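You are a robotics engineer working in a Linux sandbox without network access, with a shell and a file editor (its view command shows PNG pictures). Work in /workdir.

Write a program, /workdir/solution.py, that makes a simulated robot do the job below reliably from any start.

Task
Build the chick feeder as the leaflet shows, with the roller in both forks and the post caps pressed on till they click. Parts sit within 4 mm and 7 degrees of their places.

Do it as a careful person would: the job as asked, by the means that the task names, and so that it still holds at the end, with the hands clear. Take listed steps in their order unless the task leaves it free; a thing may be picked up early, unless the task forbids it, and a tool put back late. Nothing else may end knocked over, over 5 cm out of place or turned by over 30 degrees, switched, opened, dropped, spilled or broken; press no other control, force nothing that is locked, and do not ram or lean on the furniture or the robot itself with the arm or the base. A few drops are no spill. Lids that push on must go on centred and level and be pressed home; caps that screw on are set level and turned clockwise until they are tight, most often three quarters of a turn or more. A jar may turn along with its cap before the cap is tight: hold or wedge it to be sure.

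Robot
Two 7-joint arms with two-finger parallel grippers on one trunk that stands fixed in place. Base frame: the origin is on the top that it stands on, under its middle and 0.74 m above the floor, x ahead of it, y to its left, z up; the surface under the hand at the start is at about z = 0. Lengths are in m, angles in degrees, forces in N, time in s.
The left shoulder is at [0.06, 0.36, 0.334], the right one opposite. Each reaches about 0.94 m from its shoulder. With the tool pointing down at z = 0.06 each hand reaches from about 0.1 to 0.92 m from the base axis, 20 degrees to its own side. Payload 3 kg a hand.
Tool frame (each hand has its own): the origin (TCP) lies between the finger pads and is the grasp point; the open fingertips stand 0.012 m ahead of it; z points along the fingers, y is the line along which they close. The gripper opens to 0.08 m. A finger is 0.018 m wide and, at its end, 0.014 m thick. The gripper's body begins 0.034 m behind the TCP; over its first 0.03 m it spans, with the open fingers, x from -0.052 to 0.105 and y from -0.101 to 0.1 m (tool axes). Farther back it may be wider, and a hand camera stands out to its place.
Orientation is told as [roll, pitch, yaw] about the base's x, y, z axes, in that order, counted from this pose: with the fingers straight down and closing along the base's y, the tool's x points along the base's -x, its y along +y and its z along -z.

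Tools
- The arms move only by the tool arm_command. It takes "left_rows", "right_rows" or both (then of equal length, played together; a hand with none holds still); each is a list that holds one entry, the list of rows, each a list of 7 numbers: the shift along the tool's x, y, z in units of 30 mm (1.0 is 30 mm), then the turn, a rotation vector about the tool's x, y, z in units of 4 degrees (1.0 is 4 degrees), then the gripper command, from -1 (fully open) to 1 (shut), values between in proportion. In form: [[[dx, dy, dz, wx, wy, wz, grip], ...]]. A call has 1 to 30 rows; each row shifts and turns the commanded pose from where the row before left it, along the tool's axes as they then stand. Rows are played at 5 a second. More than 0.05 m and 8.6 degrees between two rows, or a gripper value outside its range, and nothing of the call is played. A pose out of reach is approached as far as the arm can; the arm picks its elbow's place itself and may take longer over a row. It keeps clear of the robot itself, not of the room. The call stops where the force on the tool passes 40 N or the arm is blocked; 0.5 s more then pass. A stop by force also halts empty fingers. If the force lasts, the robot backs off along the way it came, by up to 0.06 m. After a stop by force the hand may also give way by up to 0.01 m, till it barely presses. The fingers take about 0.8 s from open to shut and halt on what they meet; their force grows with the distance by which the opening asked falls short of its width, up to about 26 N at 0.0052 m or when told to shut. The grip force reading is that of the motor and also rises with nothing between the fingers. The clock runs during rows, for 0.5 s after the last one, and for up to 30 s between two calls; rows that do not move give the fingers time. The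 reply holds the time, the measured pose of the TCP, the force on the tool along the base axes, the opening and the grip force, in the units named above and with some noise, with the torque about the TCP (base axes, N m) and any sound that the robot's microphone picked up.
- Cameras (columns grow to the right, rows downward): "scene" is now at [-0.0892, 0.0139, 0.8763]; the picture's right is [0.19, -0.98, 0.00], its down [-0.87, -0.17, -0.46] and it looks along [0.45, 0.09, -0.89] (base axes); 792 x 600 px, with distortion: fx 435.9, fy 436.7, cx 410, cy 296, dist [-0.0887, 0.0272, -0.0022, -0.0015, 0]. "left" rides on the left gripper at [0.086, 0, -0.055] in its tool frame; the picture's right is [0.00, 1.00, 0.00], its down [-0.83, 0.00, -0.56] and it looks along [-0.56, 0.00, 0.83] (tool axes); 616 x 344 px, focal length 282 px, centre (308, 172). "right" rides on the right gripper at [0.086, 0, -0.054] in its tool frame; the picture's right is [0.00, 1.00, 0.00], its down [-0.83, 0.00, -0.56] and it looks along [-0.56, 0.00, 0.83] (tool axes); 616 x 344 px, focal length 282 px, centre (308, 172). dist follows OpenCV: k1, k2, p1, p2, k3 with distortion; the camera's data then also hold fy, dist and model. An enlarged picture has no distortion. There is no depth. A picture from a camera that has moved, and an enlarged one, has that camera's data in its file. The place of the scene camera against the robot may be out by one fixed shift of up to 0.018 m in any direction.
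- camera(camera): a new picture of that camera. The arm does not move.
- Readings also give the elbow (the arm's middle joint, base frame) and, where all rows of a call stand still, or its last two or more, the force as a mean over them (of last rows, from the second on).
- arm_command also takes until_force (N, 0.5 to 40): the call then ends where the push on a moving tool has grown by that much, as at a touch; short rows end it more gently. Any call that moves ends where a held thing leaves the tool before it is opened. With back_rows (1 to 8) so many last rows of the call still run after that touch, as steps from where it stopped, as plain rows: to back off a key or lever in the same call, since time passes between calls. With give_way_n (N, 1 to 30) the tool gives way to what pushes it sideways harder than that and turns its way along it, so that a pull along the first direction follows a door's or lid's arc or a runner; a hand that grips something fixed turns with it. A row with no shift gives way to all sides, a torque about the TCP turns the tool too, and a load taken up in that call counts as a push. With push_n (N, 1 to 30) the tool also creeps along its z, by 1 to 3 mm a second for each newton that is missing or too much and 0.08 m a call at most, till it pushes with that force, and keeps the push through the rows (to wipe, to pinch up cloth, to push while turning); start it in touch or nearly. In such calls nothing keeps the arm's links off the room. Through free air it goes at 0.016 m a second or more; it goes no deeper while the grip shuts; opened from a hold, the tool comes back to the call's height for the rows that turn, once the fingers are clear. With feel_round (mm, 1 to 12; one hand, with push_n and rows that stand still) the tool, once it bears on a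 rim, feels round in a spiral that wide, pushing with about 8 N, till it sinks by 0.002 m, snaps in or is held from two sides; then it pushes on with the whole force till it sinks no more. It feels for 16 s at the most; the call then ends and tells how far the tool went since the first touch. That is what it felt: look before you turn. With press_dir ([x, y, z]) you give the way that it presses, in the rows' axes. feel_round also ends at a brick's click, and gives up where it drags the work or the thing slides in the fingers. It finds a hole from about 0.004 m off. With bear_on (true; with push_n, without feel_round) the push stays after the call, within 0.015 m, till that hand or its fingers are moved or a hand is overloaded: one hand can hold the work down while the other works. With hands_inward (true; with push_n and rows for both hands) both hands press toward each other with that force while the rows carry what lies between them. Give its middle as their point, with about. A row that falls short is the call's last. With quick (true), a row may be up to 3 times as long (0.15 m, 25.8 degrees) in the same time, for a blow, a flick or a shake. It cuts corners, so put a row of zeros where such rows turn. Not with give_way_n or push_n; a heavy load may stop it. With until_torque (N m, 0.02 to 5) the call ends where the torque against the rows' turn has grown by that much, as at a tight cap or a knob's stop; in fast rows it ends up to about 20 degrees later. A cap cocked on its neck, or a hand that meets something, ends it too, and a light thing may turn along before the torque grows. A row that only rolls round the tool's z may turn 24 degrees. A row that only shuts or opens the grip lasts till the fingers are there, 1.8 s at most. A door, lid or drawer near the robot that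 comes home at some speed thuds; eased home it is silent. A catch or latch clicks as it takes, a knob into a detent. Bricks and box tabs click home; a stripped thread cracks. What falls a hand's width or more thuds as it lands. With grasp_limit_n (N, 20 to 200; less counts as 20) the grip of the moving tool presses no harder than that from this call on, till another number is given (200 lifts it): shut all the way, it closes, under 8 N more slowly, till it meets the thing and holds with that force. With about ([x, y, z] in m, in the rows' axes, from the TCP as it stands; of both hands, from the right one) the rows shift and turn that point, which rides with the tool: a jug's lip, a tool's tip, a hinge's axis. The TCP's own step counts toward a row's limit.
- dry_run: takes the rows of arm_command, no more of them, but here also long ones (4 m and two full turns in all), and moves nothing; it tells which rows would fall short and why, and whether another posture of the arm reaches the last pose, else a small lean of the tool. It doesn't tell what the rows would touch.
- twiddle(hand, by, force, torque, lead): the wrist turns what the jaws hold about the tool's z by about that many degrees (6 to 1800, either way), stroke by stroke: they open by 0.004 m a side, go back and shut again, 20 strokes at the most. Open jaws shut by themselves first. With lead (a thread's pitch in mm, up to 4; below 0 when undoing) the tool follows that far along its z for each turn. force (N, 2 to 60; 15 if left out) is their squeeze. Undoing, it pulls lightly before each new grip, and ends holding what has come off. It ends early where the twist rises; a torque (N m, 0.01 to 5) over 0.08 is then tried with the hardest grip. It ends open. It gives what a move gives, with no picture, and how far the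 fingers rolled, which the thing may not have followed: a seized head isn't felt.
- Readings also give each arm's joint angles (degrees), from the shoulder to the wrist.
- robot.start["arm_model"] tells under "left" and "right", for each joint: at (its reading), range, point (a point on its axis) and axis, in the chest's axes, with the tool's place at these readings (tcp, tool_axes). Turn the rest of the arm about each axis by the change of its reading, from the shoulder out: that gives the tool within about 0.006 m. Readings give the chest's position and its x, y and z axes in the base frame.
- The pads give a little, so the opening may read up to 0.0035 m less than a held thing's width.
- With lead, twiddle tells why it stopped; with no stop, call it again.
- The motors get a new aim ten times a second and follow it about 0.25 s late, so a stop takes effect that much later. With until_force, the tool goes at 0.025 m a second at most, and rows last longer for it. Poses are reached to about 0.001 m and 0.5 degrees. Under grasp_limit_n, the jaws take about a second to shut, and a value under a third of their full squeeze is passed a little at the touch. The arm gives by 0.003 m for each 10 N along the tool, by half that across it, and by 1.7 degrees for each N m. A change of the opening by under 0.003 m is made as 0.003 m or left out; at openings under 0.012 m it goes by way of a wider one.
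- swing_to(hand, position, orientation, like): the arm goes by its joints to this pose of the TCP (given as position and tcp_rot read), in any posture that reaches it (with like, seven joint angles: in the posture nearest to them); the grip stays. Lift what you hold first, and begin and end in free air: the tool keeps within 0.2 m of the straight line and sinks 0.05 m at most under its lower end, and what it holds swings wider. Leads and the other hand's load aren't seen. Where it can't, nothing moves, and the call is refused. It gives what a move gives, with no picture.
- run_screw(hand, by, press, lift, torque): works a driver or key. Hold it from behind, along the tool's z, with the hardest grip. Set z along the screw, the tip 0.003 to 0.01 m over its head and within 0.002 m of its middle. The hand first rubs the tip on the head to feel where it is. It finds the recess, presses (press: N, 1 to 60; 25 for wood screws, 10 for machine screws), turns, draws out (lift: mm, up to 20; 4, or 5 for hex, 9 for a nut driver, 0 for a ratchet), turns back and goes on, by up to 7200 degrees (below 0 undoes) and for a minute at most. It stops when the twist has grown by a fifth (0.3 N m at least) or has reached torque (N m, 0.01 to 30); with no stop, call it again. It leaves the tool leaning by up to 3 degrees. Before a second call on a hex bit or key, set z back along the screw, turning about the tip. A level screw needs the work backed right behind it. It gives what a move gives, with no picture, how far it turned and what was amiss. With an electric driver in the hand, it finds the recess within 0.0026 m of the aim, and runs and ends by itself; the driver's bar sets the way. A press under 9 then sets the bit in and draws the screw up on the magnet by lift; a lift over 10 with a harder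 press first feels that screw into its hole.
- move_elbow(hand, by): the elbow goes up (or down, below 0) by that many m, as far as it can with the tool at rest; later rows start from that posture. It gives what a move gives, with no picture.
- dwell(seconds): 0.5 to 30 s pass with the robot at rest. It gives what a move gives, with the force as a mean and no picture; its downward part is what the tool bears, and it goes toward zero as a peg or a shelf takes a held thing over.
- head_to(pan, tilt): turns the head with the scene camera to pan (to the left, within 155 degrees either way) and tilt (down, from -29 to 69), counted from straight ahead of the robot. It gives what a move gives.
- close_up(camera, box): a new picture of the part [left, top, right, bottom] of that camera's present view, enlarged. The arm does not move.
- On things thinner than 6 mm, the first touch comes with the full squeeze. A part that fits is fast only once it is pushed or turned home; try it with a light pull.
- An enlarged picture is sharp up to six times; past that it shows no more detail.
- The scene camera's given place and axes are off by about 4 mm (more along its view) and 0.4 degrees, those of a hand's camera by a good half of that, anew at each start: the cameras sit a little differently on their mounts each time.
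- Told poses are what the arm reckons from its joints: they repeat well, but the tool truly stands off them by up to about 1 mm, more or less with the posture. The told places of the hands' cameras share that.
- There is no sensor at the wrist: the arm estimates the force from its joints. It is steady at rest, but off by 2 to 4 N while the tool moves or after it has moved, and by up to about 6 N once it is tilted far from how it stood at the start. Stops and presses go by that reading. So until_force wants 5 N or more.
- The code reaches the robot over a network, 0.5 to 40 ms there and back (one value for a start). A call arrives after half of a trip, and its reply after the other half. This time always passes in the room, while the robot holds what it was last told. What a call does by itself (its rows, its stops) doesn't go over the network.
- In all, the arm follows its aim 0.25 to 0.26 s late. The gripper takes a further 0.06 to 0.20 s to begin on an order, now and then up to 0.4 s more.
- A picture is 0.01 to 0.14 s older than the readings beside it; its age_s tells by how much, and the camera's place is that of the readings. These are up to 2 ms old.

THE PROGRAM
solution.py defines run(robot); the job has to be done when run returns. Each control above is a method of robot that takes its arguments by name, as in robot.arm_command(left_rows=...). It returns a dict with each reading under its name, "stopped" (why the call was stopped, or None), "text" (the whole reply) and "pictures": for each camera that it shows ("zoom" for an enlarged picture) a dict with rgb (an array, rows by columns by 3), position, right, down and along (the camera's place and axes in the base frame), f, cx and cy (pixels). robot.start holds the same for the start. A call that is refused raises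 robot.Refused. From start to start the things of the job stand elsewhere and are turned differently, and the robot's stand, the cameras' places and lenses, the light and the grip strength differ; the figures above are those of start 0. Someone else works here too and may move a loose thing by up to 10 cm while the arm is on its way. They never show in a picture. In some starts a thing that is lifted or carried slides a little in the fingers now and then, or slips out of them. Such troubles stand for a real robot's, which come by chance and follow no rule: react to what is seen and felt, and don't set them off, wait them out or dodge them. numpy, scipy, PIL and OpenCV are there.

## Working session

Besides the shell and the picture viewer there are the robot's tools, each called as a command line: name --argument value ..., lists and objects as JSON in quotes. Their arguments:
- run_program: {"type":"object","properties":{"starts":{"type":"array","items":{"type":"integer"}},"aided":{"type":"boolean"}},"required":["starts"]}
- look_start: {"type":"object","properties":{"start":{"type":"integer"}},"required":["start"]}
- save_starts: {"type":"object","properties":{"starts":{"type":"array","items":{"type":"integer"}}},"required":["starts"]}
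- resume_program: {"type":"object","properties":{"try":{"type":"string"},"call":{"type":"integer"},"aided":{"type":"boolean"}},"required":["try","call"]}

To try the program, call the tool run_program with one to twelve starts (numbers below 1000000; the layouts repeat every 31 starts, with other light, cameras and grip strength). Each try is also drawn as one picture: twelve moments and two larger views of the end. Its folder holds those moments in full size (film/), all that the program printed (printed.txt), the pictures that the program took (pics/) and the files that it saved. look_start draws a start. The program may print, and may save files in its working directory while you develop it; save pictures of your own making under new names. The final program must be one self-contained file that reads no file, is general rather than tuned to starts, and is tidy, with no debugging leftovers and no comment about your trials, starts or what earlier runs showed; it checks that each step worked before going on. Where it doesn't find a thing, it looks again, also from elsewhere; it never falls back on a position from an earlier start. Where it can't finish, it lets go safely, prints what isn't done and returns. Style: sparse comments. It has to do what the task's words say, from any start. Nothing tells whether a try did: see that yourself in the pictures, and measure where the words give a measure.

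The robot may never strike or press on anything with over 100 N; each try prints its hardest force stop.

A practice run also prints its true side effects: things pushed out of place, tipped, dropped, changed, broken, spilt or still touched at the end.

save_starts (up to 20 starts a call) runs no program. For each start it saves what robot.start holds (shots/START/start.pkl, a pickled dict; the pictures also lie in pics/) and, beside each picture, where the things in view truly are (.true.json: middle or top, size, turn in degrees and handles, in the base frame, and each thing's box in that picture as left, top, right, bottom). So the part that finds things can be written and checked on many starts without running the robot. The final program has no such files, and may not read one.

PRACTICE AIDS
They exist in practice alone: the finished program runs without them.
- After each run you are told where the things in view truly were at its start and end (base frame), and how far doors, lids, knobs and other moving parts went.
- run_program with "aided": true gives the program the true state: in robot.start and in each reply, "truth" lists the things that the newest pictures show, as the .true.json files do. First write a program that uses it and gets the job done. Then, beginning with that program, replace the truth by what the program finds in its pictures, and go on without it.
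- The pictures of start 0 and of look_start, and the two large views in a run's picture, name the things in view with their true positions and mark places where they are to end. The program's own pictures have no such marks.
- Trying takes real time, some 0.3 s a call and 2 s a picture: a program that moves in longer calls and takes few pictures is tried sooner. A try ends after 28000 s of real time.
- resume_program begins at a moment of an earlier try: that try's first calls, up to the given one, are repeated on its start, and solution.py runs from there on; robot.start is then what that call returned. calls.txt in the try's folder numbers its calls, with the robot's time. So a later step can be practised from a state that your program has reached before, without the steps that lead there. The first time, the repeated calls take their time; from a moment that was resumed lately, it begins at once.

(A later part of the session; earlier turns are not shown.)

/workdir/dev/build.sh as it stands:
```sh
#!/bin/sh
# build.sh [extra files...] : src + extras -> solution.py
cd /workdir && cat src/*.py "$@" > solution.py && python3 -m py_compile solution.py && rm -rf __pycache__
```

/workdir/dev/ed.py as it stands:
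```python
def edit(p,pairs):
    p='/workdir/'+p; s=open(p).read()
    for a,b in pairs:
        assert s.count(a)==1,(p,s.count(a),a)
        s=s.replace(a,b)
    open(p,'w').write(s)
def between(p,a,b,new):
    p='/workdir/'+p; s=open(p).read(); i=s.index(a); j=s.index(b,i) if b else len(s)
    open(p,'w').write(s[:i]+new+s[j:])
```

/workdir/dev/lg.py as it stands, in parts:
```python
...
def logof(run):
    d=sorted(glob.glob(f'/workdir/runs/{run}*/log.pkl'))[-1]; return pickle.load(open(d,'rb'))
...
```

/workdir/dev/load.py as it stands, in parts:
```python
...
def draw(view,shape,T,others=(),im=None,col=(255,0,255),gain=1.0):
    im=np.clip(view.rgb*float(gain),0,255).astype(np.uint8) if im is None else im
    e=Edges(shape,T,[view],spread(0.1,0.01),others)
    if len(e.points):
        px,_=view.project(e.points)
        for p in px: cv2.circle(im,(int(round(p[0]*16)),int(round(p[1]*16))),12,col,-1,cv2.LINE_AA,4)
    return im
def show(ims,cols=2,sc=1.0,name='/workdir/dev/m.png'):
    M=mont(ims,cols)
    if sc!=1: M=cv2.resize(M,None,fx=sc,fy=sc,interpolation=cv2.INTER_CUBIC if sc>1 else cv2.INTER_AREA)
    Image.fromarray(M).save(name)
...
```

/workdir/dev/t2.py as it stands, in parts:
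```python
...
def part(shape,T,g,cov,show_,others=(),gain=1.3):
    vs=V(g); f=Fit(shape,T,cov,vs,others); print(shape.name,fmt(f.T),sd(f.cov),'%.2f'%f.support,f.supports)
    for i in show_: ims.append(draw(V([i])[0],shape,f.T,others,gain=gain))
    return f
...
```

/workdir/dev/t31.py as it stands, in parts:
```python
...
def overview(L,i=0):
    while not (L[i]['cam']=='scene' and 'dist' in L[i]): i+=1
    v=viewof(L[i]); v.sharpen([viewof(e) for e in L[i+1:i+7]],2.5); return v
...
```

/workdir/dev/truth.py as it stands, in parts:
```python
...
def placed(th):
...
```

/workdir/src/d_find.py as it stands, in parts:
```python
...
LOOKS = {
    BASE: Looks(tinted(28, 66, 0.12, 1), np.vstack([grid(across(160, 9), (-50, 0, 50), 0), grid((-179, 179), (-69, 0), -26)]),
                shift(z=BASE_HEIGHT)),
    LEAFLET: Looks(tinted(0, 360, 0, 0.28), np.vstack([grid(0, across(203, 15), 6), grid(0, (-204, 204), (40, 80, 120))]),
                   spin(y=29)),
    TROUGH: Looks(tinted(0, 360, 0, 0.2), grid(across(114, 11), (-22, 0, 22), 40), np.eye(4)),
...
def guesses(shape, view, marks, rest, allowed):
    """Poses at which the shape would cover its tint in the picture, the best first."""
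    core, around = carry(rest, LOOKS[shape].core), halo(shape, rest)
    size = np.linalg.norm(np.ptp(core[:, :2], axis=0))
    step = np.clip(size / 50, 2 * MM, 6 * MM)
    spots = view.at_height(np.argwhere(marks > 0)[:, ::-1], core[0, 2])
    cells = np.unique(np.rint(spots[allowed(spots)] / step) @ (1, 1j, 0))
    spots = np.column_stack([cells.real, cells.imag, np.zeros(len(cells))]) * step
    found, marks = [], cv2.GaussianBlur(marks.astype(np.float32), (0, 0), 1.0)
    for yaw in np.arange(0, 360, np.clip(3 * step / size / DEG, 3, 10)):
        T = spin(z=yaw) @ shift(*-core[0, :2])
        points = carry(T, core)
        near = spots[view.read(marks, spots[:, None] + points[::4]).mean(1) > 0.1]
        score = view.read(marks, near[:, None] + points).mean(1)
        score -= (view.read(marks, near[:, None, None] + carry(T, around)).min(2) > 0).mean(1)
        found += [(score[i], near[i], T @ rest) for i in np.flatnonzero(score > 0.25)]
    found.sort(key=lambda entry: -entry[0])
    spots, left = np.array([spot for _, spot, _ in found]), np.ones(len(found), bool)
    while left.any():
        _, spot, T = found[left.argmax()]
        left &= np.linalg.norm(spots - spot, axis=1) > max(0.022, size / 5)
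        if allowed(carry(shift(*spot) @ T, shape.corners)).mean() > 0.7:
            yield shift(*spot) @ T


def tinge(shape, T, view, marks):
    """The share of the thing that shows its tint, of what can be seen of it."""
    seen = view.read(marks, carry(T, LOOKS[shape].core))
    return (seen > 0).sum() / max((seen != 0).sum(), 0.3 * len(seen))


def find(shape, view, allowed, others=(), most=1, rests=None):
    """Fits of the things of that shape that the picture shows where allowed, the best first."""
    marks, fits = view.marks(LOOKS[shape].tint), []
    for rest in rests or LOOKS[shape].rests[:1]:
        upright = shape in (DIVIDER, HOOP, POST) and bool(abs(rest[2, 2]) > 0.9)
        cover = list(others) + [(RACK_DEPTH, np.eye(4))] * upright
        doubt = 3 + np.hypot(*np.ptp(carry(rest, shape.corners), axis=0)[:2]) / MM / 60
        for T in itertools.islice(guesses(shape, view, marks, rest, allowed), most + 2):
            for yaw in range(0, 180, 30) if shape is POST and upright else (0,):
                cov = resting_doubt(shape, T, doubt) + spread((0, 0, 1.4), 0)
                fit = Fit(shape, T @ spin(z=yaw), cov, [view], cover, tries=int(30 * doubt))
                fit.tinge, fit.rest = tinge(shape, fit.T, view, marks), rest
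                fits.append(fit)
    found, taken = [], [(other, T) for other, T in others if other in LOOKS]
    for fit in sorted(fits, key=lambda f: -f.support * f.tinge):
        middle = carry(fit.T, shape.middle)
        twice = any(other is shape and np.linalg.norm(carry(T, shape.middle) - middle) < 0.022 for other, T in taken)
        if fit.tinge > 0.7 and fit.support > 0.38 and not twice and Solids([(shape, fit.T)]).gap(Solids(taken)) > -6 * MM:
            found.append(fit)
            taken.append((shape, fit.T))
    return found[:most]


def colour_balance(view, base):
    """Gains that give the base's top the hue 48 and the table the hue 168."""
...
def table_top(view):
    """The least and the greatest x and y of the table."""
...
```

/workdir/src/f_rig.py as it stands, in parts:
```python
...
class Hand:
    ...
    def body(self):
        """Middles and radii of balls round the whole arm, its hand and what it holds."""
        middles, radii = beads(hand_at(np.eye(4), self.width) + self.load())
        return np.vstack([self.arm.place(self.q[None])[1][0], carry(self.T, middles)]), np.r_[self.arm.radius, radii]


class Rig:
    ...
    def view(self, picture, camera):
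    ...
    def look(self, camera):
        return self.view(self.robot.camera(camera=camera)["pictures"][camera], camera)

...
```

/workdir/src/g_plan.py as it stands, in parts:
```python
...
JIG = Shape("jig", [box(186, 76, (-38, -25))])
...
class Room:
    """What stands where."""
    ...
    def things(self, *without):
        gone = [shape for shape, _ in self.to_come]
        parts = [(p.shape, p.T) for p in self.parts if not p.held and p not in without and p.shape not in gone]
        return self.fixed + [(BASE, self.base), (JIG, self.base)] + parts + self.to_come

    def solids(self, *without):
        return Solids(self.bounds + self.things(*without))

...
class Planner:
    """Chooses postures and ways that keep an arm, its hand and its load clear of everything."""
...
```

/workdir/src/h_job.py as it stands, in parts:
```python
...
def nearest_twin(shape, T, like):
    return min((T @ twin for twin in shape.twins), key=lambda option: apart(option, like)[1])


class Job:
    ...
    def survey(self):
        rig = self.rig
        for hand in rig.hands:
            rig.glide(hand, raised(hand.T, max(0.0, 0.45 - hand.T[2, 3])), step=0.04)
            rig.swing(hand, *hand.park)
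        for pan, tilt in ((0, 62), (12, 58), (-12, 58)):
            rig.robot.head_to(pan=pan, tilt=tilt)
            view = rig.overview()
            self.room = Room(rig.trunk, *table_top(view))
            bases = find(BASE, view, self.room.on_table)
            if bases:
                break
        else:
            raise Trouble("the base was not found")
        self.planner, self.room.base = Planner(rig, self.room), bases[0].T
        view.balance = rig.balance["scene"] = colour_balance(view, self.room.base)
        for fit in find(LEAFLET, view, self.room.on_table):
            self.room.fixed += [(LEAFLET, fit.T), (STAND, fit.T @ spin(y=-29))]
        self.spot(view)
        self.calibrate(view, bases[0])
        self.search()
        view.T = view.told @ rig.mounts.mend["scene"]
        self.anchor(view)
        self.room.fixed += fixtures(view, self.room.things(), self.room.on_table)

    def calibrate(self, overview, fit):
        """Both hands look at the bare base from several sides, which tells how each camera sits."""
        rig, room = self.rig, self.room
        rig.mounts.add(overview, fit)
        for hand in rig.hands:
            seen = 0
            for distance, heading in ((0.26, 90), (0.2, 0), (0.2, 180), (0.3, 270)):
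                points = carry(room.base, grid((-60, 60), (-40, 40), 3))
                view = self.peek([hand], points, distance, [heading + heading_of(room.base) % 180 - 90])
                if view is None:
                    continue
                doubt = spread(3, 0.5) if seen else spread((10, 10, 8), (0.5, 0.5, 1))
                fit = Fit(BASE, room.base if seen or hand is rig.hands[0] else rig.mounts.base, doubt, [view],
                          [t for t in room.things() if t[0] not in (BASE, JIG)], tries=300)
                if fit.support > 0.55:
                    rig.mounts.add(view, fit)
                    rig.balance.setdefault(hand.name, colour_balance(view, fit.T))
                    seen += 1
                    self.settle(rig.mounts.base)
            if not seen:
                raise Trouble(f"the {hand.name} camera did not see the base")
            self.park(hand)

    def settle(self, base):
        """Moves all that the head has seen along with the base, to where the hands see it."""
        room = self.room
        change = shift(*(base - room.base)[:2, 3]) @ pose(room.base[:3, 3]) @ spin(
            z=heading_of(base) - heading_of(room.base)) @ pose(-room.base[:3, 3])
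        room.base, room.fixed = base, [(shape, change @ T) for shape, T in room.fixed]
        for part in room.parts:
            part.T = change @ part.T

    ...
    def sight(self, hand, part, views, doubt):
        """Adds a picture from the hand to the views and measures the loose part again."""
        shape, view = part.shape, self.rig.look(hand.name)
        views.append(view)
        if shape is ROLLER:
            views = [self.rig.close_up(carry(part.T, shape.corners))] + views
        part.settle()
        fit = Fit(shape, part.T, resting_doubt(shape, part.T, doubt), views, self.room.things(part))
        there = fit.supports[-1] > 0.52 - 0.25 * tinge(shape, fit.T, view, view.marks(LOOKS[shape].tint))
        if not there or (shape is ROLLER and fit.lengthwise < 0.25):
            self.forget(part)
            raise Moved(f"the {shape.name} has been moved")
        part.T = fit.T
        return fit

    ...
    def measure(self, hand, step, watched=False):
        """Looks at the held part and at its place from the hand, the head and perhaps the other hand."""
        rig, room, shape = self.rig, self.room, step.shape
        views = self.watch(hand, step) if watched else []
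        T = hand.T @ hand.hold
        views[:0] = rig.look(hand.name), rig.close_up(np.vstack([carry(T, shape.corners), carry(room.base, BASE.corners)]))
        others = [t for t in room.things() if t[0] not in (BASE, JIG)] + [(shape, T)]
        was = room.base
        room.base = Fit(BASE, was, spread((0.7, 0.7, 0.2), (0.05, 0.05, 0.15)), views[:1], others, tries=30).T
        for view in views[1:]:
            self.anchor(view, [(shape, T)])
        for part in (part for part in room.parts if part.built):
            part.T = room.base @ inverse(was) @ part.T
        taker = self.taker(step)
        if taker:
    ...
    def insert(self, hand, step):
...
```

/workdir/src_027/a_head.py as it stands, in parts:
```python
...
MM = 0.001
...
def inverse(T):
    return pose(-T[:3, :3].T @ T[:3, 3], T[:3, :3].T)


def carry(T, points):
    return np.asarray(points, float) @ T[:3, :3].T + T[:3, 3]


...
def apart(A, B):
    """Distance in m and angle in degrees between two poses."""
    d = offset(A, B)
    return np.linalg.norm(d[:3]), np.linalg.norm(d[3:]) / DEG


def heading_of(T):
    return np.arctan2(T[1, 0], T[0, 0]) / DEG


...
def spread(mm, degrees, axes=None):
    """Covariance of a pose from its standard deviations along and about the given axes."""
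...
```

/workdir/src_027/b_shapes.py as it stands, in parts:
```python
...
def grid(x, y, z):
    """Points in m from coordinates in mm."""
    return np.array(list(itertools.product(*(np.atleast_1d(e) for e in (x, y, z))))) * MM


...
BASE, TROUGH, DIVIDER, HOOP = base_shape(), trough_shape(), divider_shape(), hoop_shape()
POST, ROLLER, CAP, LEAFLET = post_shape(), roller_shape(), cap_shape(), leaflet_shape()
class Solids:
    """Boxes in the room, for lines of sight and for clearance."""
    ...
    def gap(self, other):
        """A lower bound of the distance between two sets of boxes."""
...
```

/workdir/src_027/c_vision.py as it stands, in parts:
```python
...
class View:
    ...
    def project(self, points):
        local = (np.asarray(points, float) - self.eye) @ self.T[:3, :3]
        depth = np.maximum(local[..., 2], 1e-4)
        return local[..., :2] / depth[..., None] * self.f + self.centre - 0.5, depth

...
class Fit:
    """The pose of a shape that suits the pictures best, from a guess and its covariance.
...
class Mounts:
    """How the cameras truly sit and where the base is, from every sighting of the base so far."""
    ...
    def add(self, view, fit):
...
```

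View /workdir/dev/m.png

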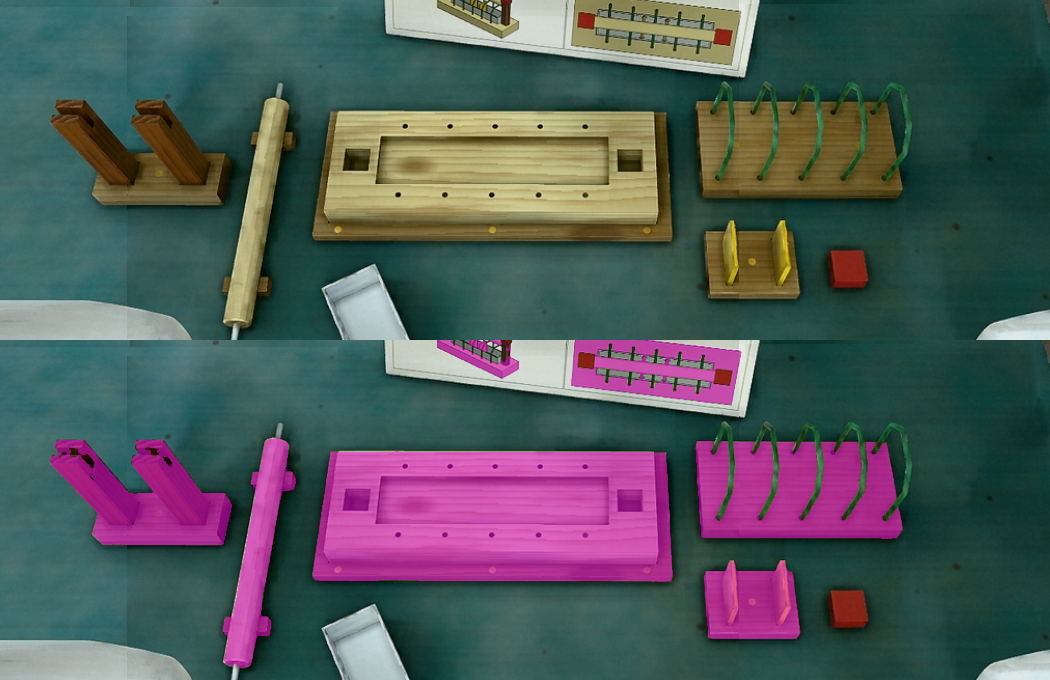

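```bash
cd /workdir && cat > /tmp/e7.py <<'E'
import sys; sys.path.insert(0,'/workdir/dev')
from ed import *
edit('src/d_find.py',[
("grid((-179, 179), (-69, 0), -26)]),","grid((-179, 179), (-69, 0, 69), -26)]),"),
("""        _, spot, T = found[left.argmax()]
        left &= np.linalg.norm(spots - spot, axis=1) > max(0.022, size / 5)
""","""        score, spot, T = found[left.argmax()]
        near = left & (np.linalg.norm(spots - spot, axis=1) < max(0.022, size / 5))
        spot = np.mean([found[i][1] for i in np.flatnonzero(near) if found[i][2] is T and found[i][0] > score - 0.02], axis=0)
        left &= ~near
"""),
("""        found += [(score[i], near[i], T @ rest) for i in np.flatnonzero(score > 0.25)]
""","""        T = T @ rest
        found += [(score[i], near[i], T) for i in np.flatnonzero(score > 0.25)]
"""),
("spread((0, 0, 1.4), 0)","spread((0, 0, 9 if shape is BASE else 1.4), 0)"),
])
E
python3 /tmp/e7.py; dev/build.sh; cd dev; cat > t35.py <<'E'
from t31 import *
import time
def report(sh,fits,P):
    tr=[T for s,T in P if s is sh]; out=[]
    for f in fits:
        if not tr: out.append('?'); continue
        e=min((apart(f.T@w,T) for T in tr for w in sh.twins),key=lambda a:a[0]*1000+a[1]/3); out.append('%.0f'%(e[0]*1000)+('/%.0f'%e[1] if e[1]>6 else ''))
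    return '%s%d:'%(sh.name[0],len(tr))+','.join(out)
for run in sys.argv[1:]:
    L=logof(run); v=overview(L); r=Room([],*table_top(v)); P=placed(L[0]['truth']); t=time.time()
    b=find(BASE,v,r.on_table,most=2); B=[T for sh,T in P if sh is BASE][0]
    print(run[4:],['%.2f'%f.support for f in b],np.round((b[0].T-B)[:3,3]*1000),'%.1fs'%(time.time()-t),end=' ')
    m=Mounts(); m.add(v,b[0]); v.T=v.told@m.mend['scene']
    bb=nearest_twin(BASE,m.base,B); v.T=B@inverse(bb)@v.T; v.balance=colour_balance(v,B); others=[(BASE,B)]
    lf=find(LEAFLET,v,r.on_table,others); v.blockers+=[(LEAFLET,f.T) for f in lf]
    print(len(lf),*[report(sh,find(sh,v,r.on_table,others,n),P) for sh,n in ((TROUGH,1),(DIVIDER,2),(POST,2),(ROLLER,1),(CAP,2),(HOOP,5))],flush=True)
E
R=$(ls ../runs | grep -E "^0(27|29|32)"); python3 t35.py $(echo "$R" | head -15) > /tmp/a.txt 2>&1 & python3 t35.py $(echo "$R" | tail -15) > /tmp/b.txt 2>&1; wait; cat /tmp/a.txt /tmp/b.txt
```

```text
start10 ['0.94'] [-6.  5. -5.] 10.6s 1 t1:1 d2:1,1 p2:0,0 r1:3 c2:0,1 h5:2,2,2,2,2
start13 ['0.87'] [ -4. -10.   2.] 4.7s 1 t1:0 d2:1,1 p2:0,1 r1:1 c0: h5:2,2,2,2,2
start14 ['0.88'] [ 1.  8. 10.] 4.7s 1 t1:1 d2:1,1 p2:1,1 r1:1 c2:1,1 h5:2,2,5,2,3
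start3 ['0.92'] [-7. 11. 14.] 10.2s 1 t1:0 d2:1,1 p2:1,0 r1:3 c2:1,1 h5:2,2,2,2,2
start4 ['0.92'] [-4. -5.  9.] 10.0s 1 t1:1 d2:1,1 p2:1,1 r1:2 c2:1 h5:2,2,2,2,2
start5 ['0.90'] [-9.  1.  1.] 10.9s 1 t1:0 d2:1,0 p2:0,0 r1:4 c2:1 h5:2,2,2,2,2
start6 ['0.87'] [-8.  2. -2.] 6.8s 1 t1:1 d2:1,1 p2:0,0 r1:2 c1:0 h5:2,2,2,2,3
start7 ['0.94'] [13.  6. -2.] 9.6s 1 t1:1 d2:1,1 p2:1,1 r1:2 c2:1,1 h5:2,2,1,2
start8 ['0.91'] [1. 5. 9.] 9.1s 1 t1:1 d2:1,1 p2:2,2 r1:1 c2:2,1 h5:1,2,1,2,3
start9 ['0.92'] [10. -2.  5.] 9.0s 1 t1:1 d2:2,1 p2:1,1 r1:4 c2:0 h5:2,2,2,1,2
start11 ['0.93'] [-2.  2. -0.] 8.3s 1 t1:1 d2:1,1 p2:0,1 r1:3 c2:1,0 h5:1,2,2,2,2
start12 ['0.94'] [-10.   2.  10.] 11.2s 1 t1:1 d2:1,1 p2:0,0 r1:4 c2:1,1 h5:2,2,2,2,2
start13 ['0.87'] [ -4. -10.   2.] 4.3s 1 t1:1 d2:1,1 p2:0,1 r1:2 c0: h5:1,2,2,2,2
start15 ['0.91'] [-3. -8. 13.] 10.1s 1 t1:1 d2:1,1 p2:0,1 r1:3 c2:1 h5:3,2,3,2,2
start16 ['0.91'] [ -4. -10.   8.] 9.2s 1 t1:1 d2:1,1 p2:1,0 r1:1 c2:1 h5:2,2,2,2,3
start17 ['0.94'] [ 6. -4.  8.] 11.5s 1 t1:0 d2:1,1 p2:1,0 r1:2 c2:1,1 h5:2,2,2,3,2
start18 ['0.89'] [ 3.  9. 10.] 4.9s 1 t1:1 d2:1,1 p2:1,1 r1:2 c2:1,1 h5:1,2,2,2,1
start19 ['0.92'] [-11.  -8.   1.] 12.3s 1 t1:0 d2:1,1 p2:1,0 r1:1 c2:1,1 h5:2,2,1,2,2
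start20 ['0.93'] [ 7. -6.  1.] 11.4s 1 t1:1 d2:1,2 p2:1,1 r1:4 c2:1,1 h5:2,3,2,2,2
start21 ['0.89'] [-5. -0.  4.] 11.0s 1 t1:1 d2:1,1 p2:1,0 r1:4 c2:1,1 h5:2,1,2,2,2
start17 ['0.94'] [ 6. -4.  8.] 10.3s 1 t1:0 d2:1,1 p2:1,0 r1:1 c2:1,1 h5:2,2,2,2,2
start22 ['0.90'] [ 1. -6.  6.] 7.1s 1 t1:0 d2:1,1 p2:1,2 r1:3 c2:1,0 h5:1,1,2,2,20/29
start23 ['0.91'] [7. 2. 8.] 9.3s 1 t1:1 d2:2,2 p2:0,1 r1:4 c2:0,1 h5:2,2,1,2,1
start24 ['0.92'] [4. 1. 9.] 9.3s 1 t1:1 d2:0,1 p2:1,1 r1:3 c2:1,1 h5:2,2,3,3,2
start25 ['0.94'] [ 9. -3.  8.] 10.8s 1 t1:1 d2:2,1 p2:1,1 r1: c2:1,1 h5:2,4,2,2,2
start26 ['0.93'] [-6. 10.  3.] 11.4s 1 t1:0 d2:1,1 p2:0,0 r1: c2:1,1 h5:2,2,2,2,3
start27 ['0.94'] [ 3. -2. 13.] 12.5s 1 t1:0 d2:1,1 p2:0,0 r1:4 c2:1,1 h5:2,2,2,2,2
start28 ['0.90'] [-1. -4. -3.] 3.5s 1 t1:1 d2:1,1 p2:1,1 r1:3 c2:1,1 h5:2,2,2,2,20/27
start29 ['0.95'] [5. 2. 1.] 10.6s 1 t1:2 d2:1,1 p2:0,0 r1:1 c2:1,0 h5:2,2,2,2,2
start30 ['0.93'] [-2. -1.  5.] 10.9s 1 t1:1 d2:1,1 p2:0,0 r1:1 c1:1 h5:2,2,2,2,2
```

```bash
cd /workdir/dev; cat > t36.py <<'E'
from t31 import *
ims=[]
for run in sys.argv[1:]:
    L=logof(run); v=overview(L); r=Room([],*table_top(v)); P=placed(L[0]['truth'])
    b=find(BASE,v,r.on_table); B=[T for sh,T in P if sh is BASE][0]
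    m=Mounts(); m.add(v,b[0]); v.T=v.told@m.mend['scene']
    bb=nearest_twin(BASE,m.base,B); v.T=B@inverse(bb)@v.T; v.balance=colour_balance(v,B); others=[(BASE,B)]
    marks=v.marks(green_wire); rest=LOOKS[HOOP].rests[0]
    print([(np.round(T[:2,3]*1000).tolist(),round(heading_of(T))) for T in itertools.islice(guesses(HOOP,v,marks,rest,r.on_table),10)])
    fs=find(HOOP,v,r.on_table,others,5); print([(np.round(f.T[:2,3]*1000).tolist(),round(heading_of(f.T)),'%.2f %.2f'%(f.support,f.tinge)) for f in fs])
    im=v.rgb.copy()
    for f in fs: im=draw(v,HOOP,f.T,[],im,(255,0,255))
    im2=v.rgb.copy(); im2[marks>0]=255
    c=v.project(np.mean([T[:3,3] for s,T in P if s is HOOP],0)+(0,0,.04))[0].astype(int); ims+=[cv2.resize(i[c[1]-90:c[1]+90,c[0]-150:c[0]+150],None,fx=2,fy=2) for i in (im,im2)]
show(ims,2,1)
E
python3 t36.py 032_start22 032_start28
```

```text
[([415.0, -51.0], -92), ([415.0, -94.0], -92), ([414.0, -138.0], 92), ([415.0, -182.0], -87), ([391.0, -50.0], -96), ([420.0, -206.0], -121), ([391.0, -94.0], -100), ([416.0, -228.0], 92), ([392.0, -138.0], -100), ([369.0, -48.0], 84)]
[([415.0, -91.0], -90, '0.67 1.00'), ([415.0, -135.0], 90, '0.68 0.96'), ([414.0, -46.0], -90, '0.64 1.00'), ([415.0, -179.0], -90, '0.66 0.91'), ([419.0, -203.0], -119, '0.39 0.83')]
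[([416.0, -282.0], -92), ([416.0, -238.0], -92), ([414.0, -150.0], 92), ([410.0, -192.0], 92), ([420.0, -306.0], 59), ([418.0, -260.0], 63), ([416.0, -216.0], 63), ([418.0, -328.0], 88), ([390.0, -150.0], -104), ([394.0, -288.0], -117)]
[([414.0, -146.0], 90, '0.74 1.00'), ([415.0, -279.0], -90, '0.70 1.00'), ([414.0, -190.0], 90, '0.74 0.91'), ([415.0, -235.0], -90, '0.65 1.00'), ([419.0, -304.0], 63, '0.44 0.78')]
```

View /workdir/dev/m.png

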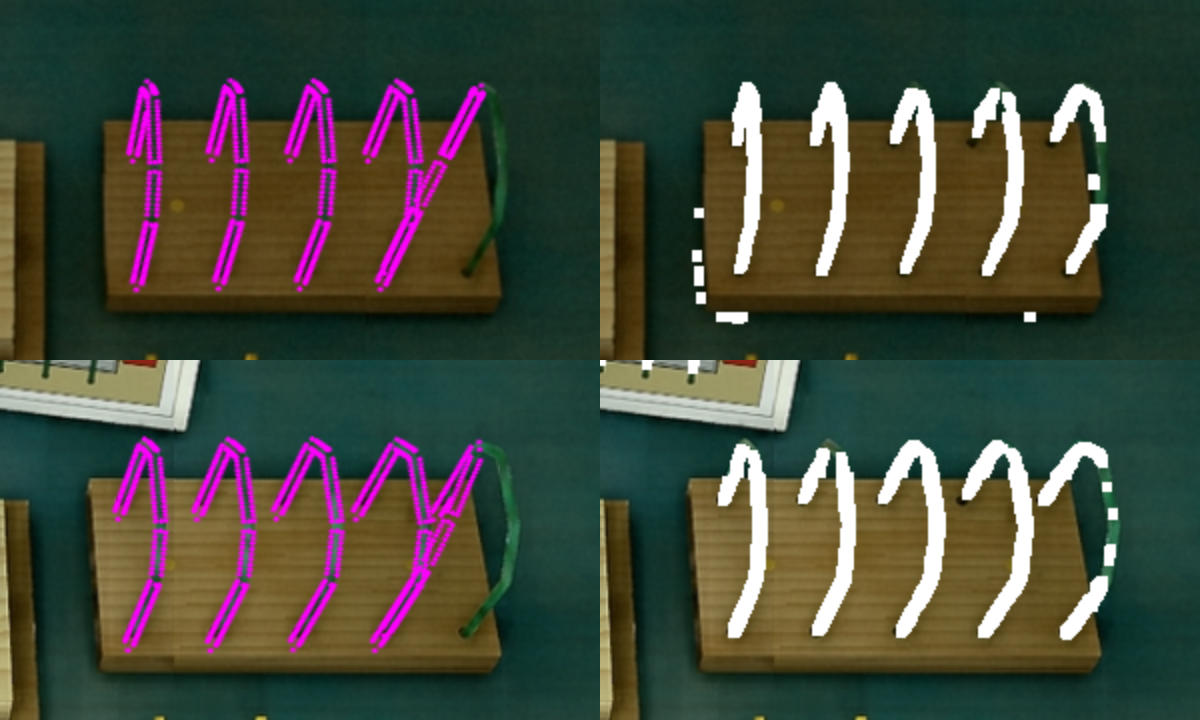

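```bash
cd /workdir && cat > /tmp/e8.py <<'E'
import sys; sys.path.insert(0,'/workdir/dev')
from ed import *
edit('src/d_find.py',[
("allowed), most + 2):","allowed), 2 * most + 1):"),
("""        middle = carry(fit.T, shape.middle)
        twice = any(other is shape and np.linalg.norm(carry(T, shape.middle) - middle) < 0.022 for other, T in taken)
        if fit.tinge > 0.7 and fit.support > 0.38 and not twice and Solids([(shape, fit.T)]).gap(Solids(taken)) > -6 * MM:
""","""        middle, body, alike = carry(fit.T, shape.middle), Solids([(shape, fit.T)]), [t for t in taken if t[0] is shape]
        twice = body.gap(Solids(alike)) < 0 or any(np.linalg.norm(carry(T, shape.middle) - middle) < 0.022 for _, T in alike)
        if fit.tinge > 0.7 and fit.support > 0.38 and not twice and body.gap(Solids(taken)) > -6 * MM:
"""),
])
edit('src/h_job.py',[
("""            bases = find(BASE, view, self.room.on_table)
            if bases:
                break
""","""            bases = find(BASE, view, self.room.on_table, most=2)
            if bases and bases[0].support > 0.6:
                break
"""),
("""        self.planner, self.room.base = Planner(rig, self.room), bases[0].T
""","""        rig.mounts.add(view, bases[0])
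        view.T = view.told @ rig.mounts.mend["scene"]
        self.planner, self.room.base = Planner(rig, self.room), rig.mounts.base
"""),
("self.calibrate(view, bases[0])","self.calibrate()"),
("def calibrate(self, overview, fit):","def calibrate(self):"),
("        rig.mounts.add(overview, fit)\n",""),
("""                fit = Fit(BASE, room.base if seen or hand is rig.hands[0] else rig.mounts.base, doubt, [view],
                          [t for t in room.things() if t[0] not in (BASE, JIG)], tries=300)
""","""                fit = Fit(BASE, room.base, doubt, [view], room.beside_base(), tries=300)
"""),
("spread((10, 10, 8), (0.5, 0.5, 1))","spread((10, 10, 4), (0.5, 0.5, 1))"),
("""        room = self.room
        others = [t for t in room.things() if t[0] not in (BASE, JIG)] + list(held)
""","""        room = self.room
        others = room.beside_base() + list(held)
"""),
("others = [t for t in room.things() if t[0] not in (BASE, JIG)] + [(shape, T)]","others = room.beside_base() + [(shape, T)]"),
("there = fit.supports[-1] > 0.52 - 0.25 * tinge(","there = fit.supports[-1] > (0.52 if first else 0.44) - 0.25 * tinge("),
("""        shape, view = part.shape, self.rig.look(hand.name)
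        views.append(view)
""","""        shape, view, first = part.shape, self.rig.look(hand.name), not views
        views.append(view)
"""),
])
edit('src/g_plan.py',[
("    def solids(self, *without):\n","""    def beside_base(self):
        return [thing for thing in self.things() if thing[0] not in (BASE, JIG)]

    def solids(self, *without):
"""),
])
E
python3 /tmp/e8.py; dev/build.sh; cd dev; python3 t35.py 032_start22 032_start28 027_start7 027_start14; grep -n "Dropped" -B4 -A8 ../runs/032_start25/log.txt | cut -c1-220
```

```text
start22 ['0.90'] [ 1. -6.  6.] 6.0s 1 t1:0 d2:1,1 p2:2,2 r1:3 c2:1,0 h5:1,1,2,2,2
start28 ['0.90'] [-1. -4. -3.] 2.6s 1 t1:1 d2:1,1 p2:1,1 r1:3 c2:1,1 h5:2,2,2,2,2
start7 ['0.94'] [13.  6. -2.] 9.2s 1 t1:1 d2:1,1 p2:1,1 r1:2 c2:1,1 h5:2,2,1,2,2
start14 ['0.88'] [ 1.  8. 10.] 3.4s 1 t1:1 d2:1,1 p2:1,1 r1:1 c2:1,1 h5:2,2,5,2,3
173-  sight pic 121 0.71 0.70 [-0.12 -0.14 0.17][-0.03 0.07 -0.06] err[-1.0 -0.4 -0.4] tilt 0
174-  #364 t=458 arm_c l {'until_force': 7} [374.0 504.5 137.8] F [1.0, -0.4, 1.7] w 0.0439  
175-  sight pic 122 0.70 0.72 [-0.03 -0.07 0.07][-0.03 0.01 -0.03] err[-1.1 -0.4 -0.4] tilt 0
176-  #368 t=462 arm_c l {} [374.2 504.3 222.3] F [0.5, -0.6, -1.3] w 0.0 stopped in row 3 (left hand): the held thing left the tool; the commanded pose is now the measured o 
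177:  !! Dropped the post slipped out of the fingers
178-  REVIEWED t=466 pic 130 [('cap', '[102 -179 -0]'), ('cap', '[102 -56 -0]'), ('roller', '[257 520 15]'), ('post', '[372 505 3]')] missing []
179-#378 t=466 PICK post left cost 1.8 tool [0.0 0.0 134.9][0.0 15.0 -90.0] part [372.4 505.3 3.0][0.0 0.0 88.4]
180-  sight pic 130 0.71 0.69 [0.93 -0.55 -0.08][-0.02 0.07 2.08] err[-1.5 -0.2 -0.6] tilt 0
181-  sight pic 131 0.73 0.71 [0.05 -0.13 -0.00][0.01 0.03 -0.28] err[-1.5 -0.4 -0.6] tilt 0
182-  #384 t=478 arm_c l {'until_force': 7} [373.4 504.6 137.5] F [0.9, -0.8, 0.3] w 0.0441  
183-  sight pic 132 0.62 0.70 [-0.13 0.01 0.42][-0.02 -0.01 -0.07] err[-1.6 -0.3 -0.2] tilt 0
184-  held [25.8] hold vs nominal [-0.31 0.14 0.17][-0.12 -0.12 0.22]
185-  measure pic 133 sup [0.63 0.73] [68 71 71] dhold [0.58 0.42 0.64][0.17 -0.57 -0.00] vs seat [-0.28 1.32 69.27][0.28 -0.45 -0.09] dbase [0.68 -1.03 0.11] err[-1.5 -0.1 0.9] tilt 0
```

```bash
cd /workdir; ls; ls dev src; wc -l src/*; cat dev/build.sh; cat dev/dbg.py
```

```text
dev
pics
runs
shots
solution.py
src
src_024
src_027
start0
dev:
build.sh
dbg.py
ed.py
exlib.py
l.sh
lg.py
load.py
m.png
m1.png
m2.png
m3.png
ml.py
mont.py
mp.py
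off.py
plot.py
rect.py
res.sh
s.sh
t1.py
t10.py
t11.py
t12.py
t13.py
t14.py
t15.py
t16.py
t17.py
t18.py
t19.py
t2.py
t20.py
t21.py
t22.py
t23.py
t24.py
t25.py
t3.py
t30.py
t31.py
t32.py
t33.py
t34.py
t35.py
t36.py
t4.py
t5.py
t6.py
t7.py
t8.py
t9.py
top.py
tr.sh
truth.py
x1.py
x2.py
x3.py
x4.py
x5.py
x6.py
x7.py
x8.py
x9.py
xh.py
z1.py

src:
a_head.py
b_shapes.py
c_vision.py
d_find.py
e_kin.py
f_rig.py
g_plan.py
h_job.py
   97 src/a_head.py
  194 src/b_shapes.py
  235 src/c_vision.py
  160 src/d_find.py
  147 src/e_kin.py
  179 src/f_rig.py
  313 src/g_plan.py
  568 src/h_job.py
 1893 total
#!/bin/sh
# build.sh [extra files...] : src + extras -> solution.py
cd /workdir && cat src/*.py "$@" > solution.py && python3 -m py_compile solution.py && rm -rf __pycache__


import pickle,time,traceback
LOG=[]; TXT=open('log.txt','w'); STATE={}
def say(*a): print(*a,file=TXT,flush=True)
def f3(v,k=1000,n=1): return '['+' '.join('%.*f'%(n,x*k) for x in v)+']'
def fT(T): return f3(T[:3,3])+f3(Rotation.from_matrix(T[:3,:3]).as_euler('xyz',degrees=True),1)
def fd(A,B): d=offset(A,B); return f3(d[:3],1000,2)+f3(d[3:],1/DEG,2)
class Spy:
    def __init__(s,robot): s.r=robot; s.start=robot.start; s.Refused=robot.Refused; s.n=0; s.t=0
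    def __getattr__(s,name):
        f=getattr(s.r,name)
        def call(**kw):
            s.n+=1
            try: r=f(**kw)
            except s.r.Refused as e: say('  #%d REFUSED'%s.n,name,kw if name!='arm_command' else '',e); raise
            s.t=r.get('time_s',s.t); job=STATE['job']
            if name in('camera','close_up'):
                p=list(r['pictures'].values())[0]; q=dict(p); q['jpg']=cv2.imencode('.png',q.pop('rgb'),[cv2.IMWRITE_PNG_COMPRESSION,1])[1]
                hs={h.name:h for h in job.rig.hands}
                if kw['camera'] in hs: q['position']=carry(hs[kw['camera']].T,hs[kw['camera']].lens)
                LOG.append(dict(q,cam=kw['camera'],tag=STATE.get('tag',''),truth=r.get('truth'),call=s.n,mend=dict(job.rig.mounts.mend),balance=dict(job.rig.balance),
                    hands={h.name:(h.T.copy(),h.width,h.q,h.part and h.part.shape.name,h.hold) for h in job.rig.hands},
                    base=job.room and job.room.base,parts=job.room and [(p.shape.name,p.T,p.built,p.held) for p in job.room.parts]))
                STATE['truth']=r.get('truth')
            elif name in('arm_command','swing_to'):
                h=kw.get('hand') or ('left' if 'left_rows' in kw else 'right'); opt={k:v for k,v in kw.items() if not k.endswith('rows') and k not in('hand','position','orientation','like','press_dir')}
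                ex=[l for l in r['text'].split('\n') if not l.startswith(('left_','right_','chest','head','time_s','stopped','right joints','left joints','truth'))]
                if name=='swing_to':
                    d=np.abs(np.array(r[h+'_joint angles'])-kw['like']).max()
                    if d>8: ex.append('posture off %.0f: %s vs %s'%(d,r[h+'_joint angles'],np.round(kw['like'])))
                if r['stopped'] or opt or ex: say('  #%d t=%.0f %s %s'%(s.n,s.t,name[:5],h[0]),opt,f3(r[h+'_position']),'F',r[h+'_wrist_force'],'w',r[h+'_gripper_width'],(r['stopped'] or '')[:100],str(ex)[:260] if ex else '')
            return r
        return call
def wrap(cls,name,before=None,after=None):
    f=getattr(cls,name)
    def g(self,*a,**k):
        if before: before(self,*a,**k)
        r=f(self,*a,**k)
        if after: after(self,r,*a,**k)
        return r
    setattr(cls,name,g)
def tag(t): STATE['tag']=t
def true_of(shape,T):
    names={'trough':'feed trough','hoop':'wire hoop','divider':'trough divider','post':'forked post','roller':'guard roller','cap':'post cap','base':'feeder base'}
    c=carry(T,(0,0,.048) if shape is HOOP else shape.middle); xs=[x for x in STATE.get('truth') or [] if x['name']==names[shape.name]]
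    if not xs: return ''
    x=min(xs,key=lambda x:np.linalg.norm(x['centre']-c)); return 'err%s tilt %s'%(f3(c-x['centre']),x['tilt'])
def plan_text(pl):
    g=pl.grasp; return '%s %s cost %.1f tool %s part %s'%(pl.part.shape.name,pl.hand.name,pl.cost,fT(g.T@POINTING_DOWN),fT(pl.part.T))
wrap(Job,'pick',lambda j,pl:(tag('pick '+pl.part.shape.name),say('#%d t=%.0f PICK'%(j.rig.robot.n,j.rig.robot.t),plan_text(pl))),lambda j,r,pl:say('  held',f3([pl.hand.width]),'hold vs nominal',fd(inverse(pl.grasp.shut),pl.hand.hold)))
wrap(Job,'sight',lambda j,h,p,*a,**k:STATE.update(was=p.T),lambda j,r,h,p,*a,**k:say('  sight pic',len(LOG)-1,'%.2f %.2f'%(r.supports[-1],r.lengthwise),fd(STATE['was'],p.T),true_of(p.shape,p.T)))
def after_measure(j,fit,h,step,*a,**k):
    T=h.T@h.hold; say('  measure pic',len(LOG)-len(fit.supports),'sup',f3(fit.supports,1,2),f3([f.support for f in fit.all],100,0),'dhold',fd(h.T@STATE['was'],T),'vs seat',fd(j.seat(step,T),T),'dbase',f3(offset(STATE['b'],j.room.base)[:3],1000,2),true_of(step.shape,T))
wrap(Job,'measure',lambda j,h,step,*a,**k:(tag('measure '+step.shape.name),STATE.update(was=h.hold,b=j.room.base)),after_measure)
wrap(Job,'lower',None,lambda j,r,h,step,*a,**k:say('  lower ->%.1f (entry %.0f)'%(j.height(h,step)*1000,step.entry*1000),r))
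wrap(Job,'build',None,lambda j,r,step:step.part and say('  BUILT',step.shape.name,'%.2f'%step.check.support,fd(j.seat(step,step.part.T),step.part.T),true_of(step.shape,step.part.T)))
wrap(Job,'survey',None,lambda j,r:say('SURVEY t=%.0f base'%j.rig.robot.t,fT(j.room.base),[p.shape.name[0] for p in j.room.parts],{c:fT(m) for c,m in j.rig.mounts.mend.items()},[s[0][0] for s in j.rig.mounts.sightings]))
ALL={s.name:s for s in (BASE,TROUGH,DIVIDER,HOOP,POST,ROLLER,CAP,LEAFLET,STAND)}; ALL.update({'rack '+k.name:v for k,v in RACKS.items()}); NAME={v:k for k,v in ALL.items()}
def save_state(j):
    r=j.room; st=dict(low=r.low,high=r.high,base=r.base,fixed=[(NAME.get(s,s.boxes),T) for s,T in r.fixed],parts=[dict(vars(p),shape=p.shape.name,failed=[]) for p in r.parts],
        steps=[r.parts.index(s.part) if s.part else None for s in j.steps],mounts=vars(j.rig.mounts),balance=j.rig.balance,n=j.rig.robot.n,t=j.rig.robot.t,lens=[h.lens for h in j.rig.hands],hands=[(h.aim,h.grip) for h in j.rig.hands])
    pickle.dump(st,open('state_%d.pkl'%j.rig.robot.n,'wb'))
def load_state(j,st):
    rig=j.rig; j.room=r=Room(rig.trunk,st['low'],st['high']); j.planner=Planner(rig,r); r.base=st['base']; r.fixed=[(ALL[n] if isinstance(n,str) else Shape('fixture',n),T) for n,T in st['fixed']]
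    for d in st['parts']:
        p=Part(ALL[d['shape']],d['T'],None); p.rest=None if d['built'] else LOOKS[p.shape].rests[0]; vars(p).update(d,shape=p.shape); r.parts.append(p)
    for s,i in zip(j.steps,st['steps']): s.part=None if i is None else r.parts[i]
    vars(rig.mounts).update(st['mounts']); rig.balance=st['balance']; rig.robot.n=st['n']
    for h,(a,g) in zip(rig.hands,st['hands']): h.aim,h.grip=a,g
    for h,l in zip(rig.hands,st['lens']): h.lens=l
    rig.head=rig.look('scene')
wrap(Job,'build',lambda j,step:save_state(j))
wrap(Job,'watch',None,lambda j,r,h,step:say('  watch',len(r),'t=%.0f'%j.rig.robot.t))
wrap(Job,'enter',None,lambda j,r,h,step,a:say('  enter',a,r,'%.1f'%((j.height(h,step)-step.entry)*1000)))
wrap(Job,'fetch',lambda j,p,*a:say('FETCH',p.shape.name,fT(p.T)),lambda j,r,p,*a:say('  fetched',r,fT(p.T)))
wrap(Job,'review',lambda j:tag('review'),lambda j,r:say('  REVIEWED t=%.0f pic %d'%(j.rig.robot.t,len(LOG)),[(p.shape.name,f3(p.T[:3,3],n=0)) for p in j.room.parts if not p.built and p.shape is not HOOP],'missing',[s.name for s in GRASPS if j.missing(s)]))
_init=Trouble.__init__
def _ti(self,*a): _init(self,*a); say('  !!',type(self).__name__,*a)
Trouble.__init__=_ti
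_Jinit=Job.__init__
def _ji(self,robot): STATE['job']=self; _Jinit(self,robot)
Job.__init__=_ji
_run=run
def run(robot):
    spy=Spy(robot); t=time.time()
    if 'RESUMES' in globals():
        spy.start=dict(robot.start,**robot.dwell(seconds=0.5)); spy.start['pictures']={n:dict(position=(0,0,0)) for n in HANDS}
        STATE['resume']=R=min(RESUMES,key=lambda R:abs(R['t']-spy.start['time_s'])/300+sum(np.linalg.norm(a[:3,3]-spy.start[n+'_position']) for n,(a,g) in zip(HANDS,R['hands']))*10); R['n']+=1
    try: _run(spy)
    except Exception: say(traceback.format_exc()); print(traceback.format_exc()[-70:])
    finally:
        pickle.dump(LOG,open('log.pkl','wb')); say('END t=%.0f calls %d real %.0f cpu %.0f'%(spy.t,spy.n,time.time()-t,time.process_time()))
```

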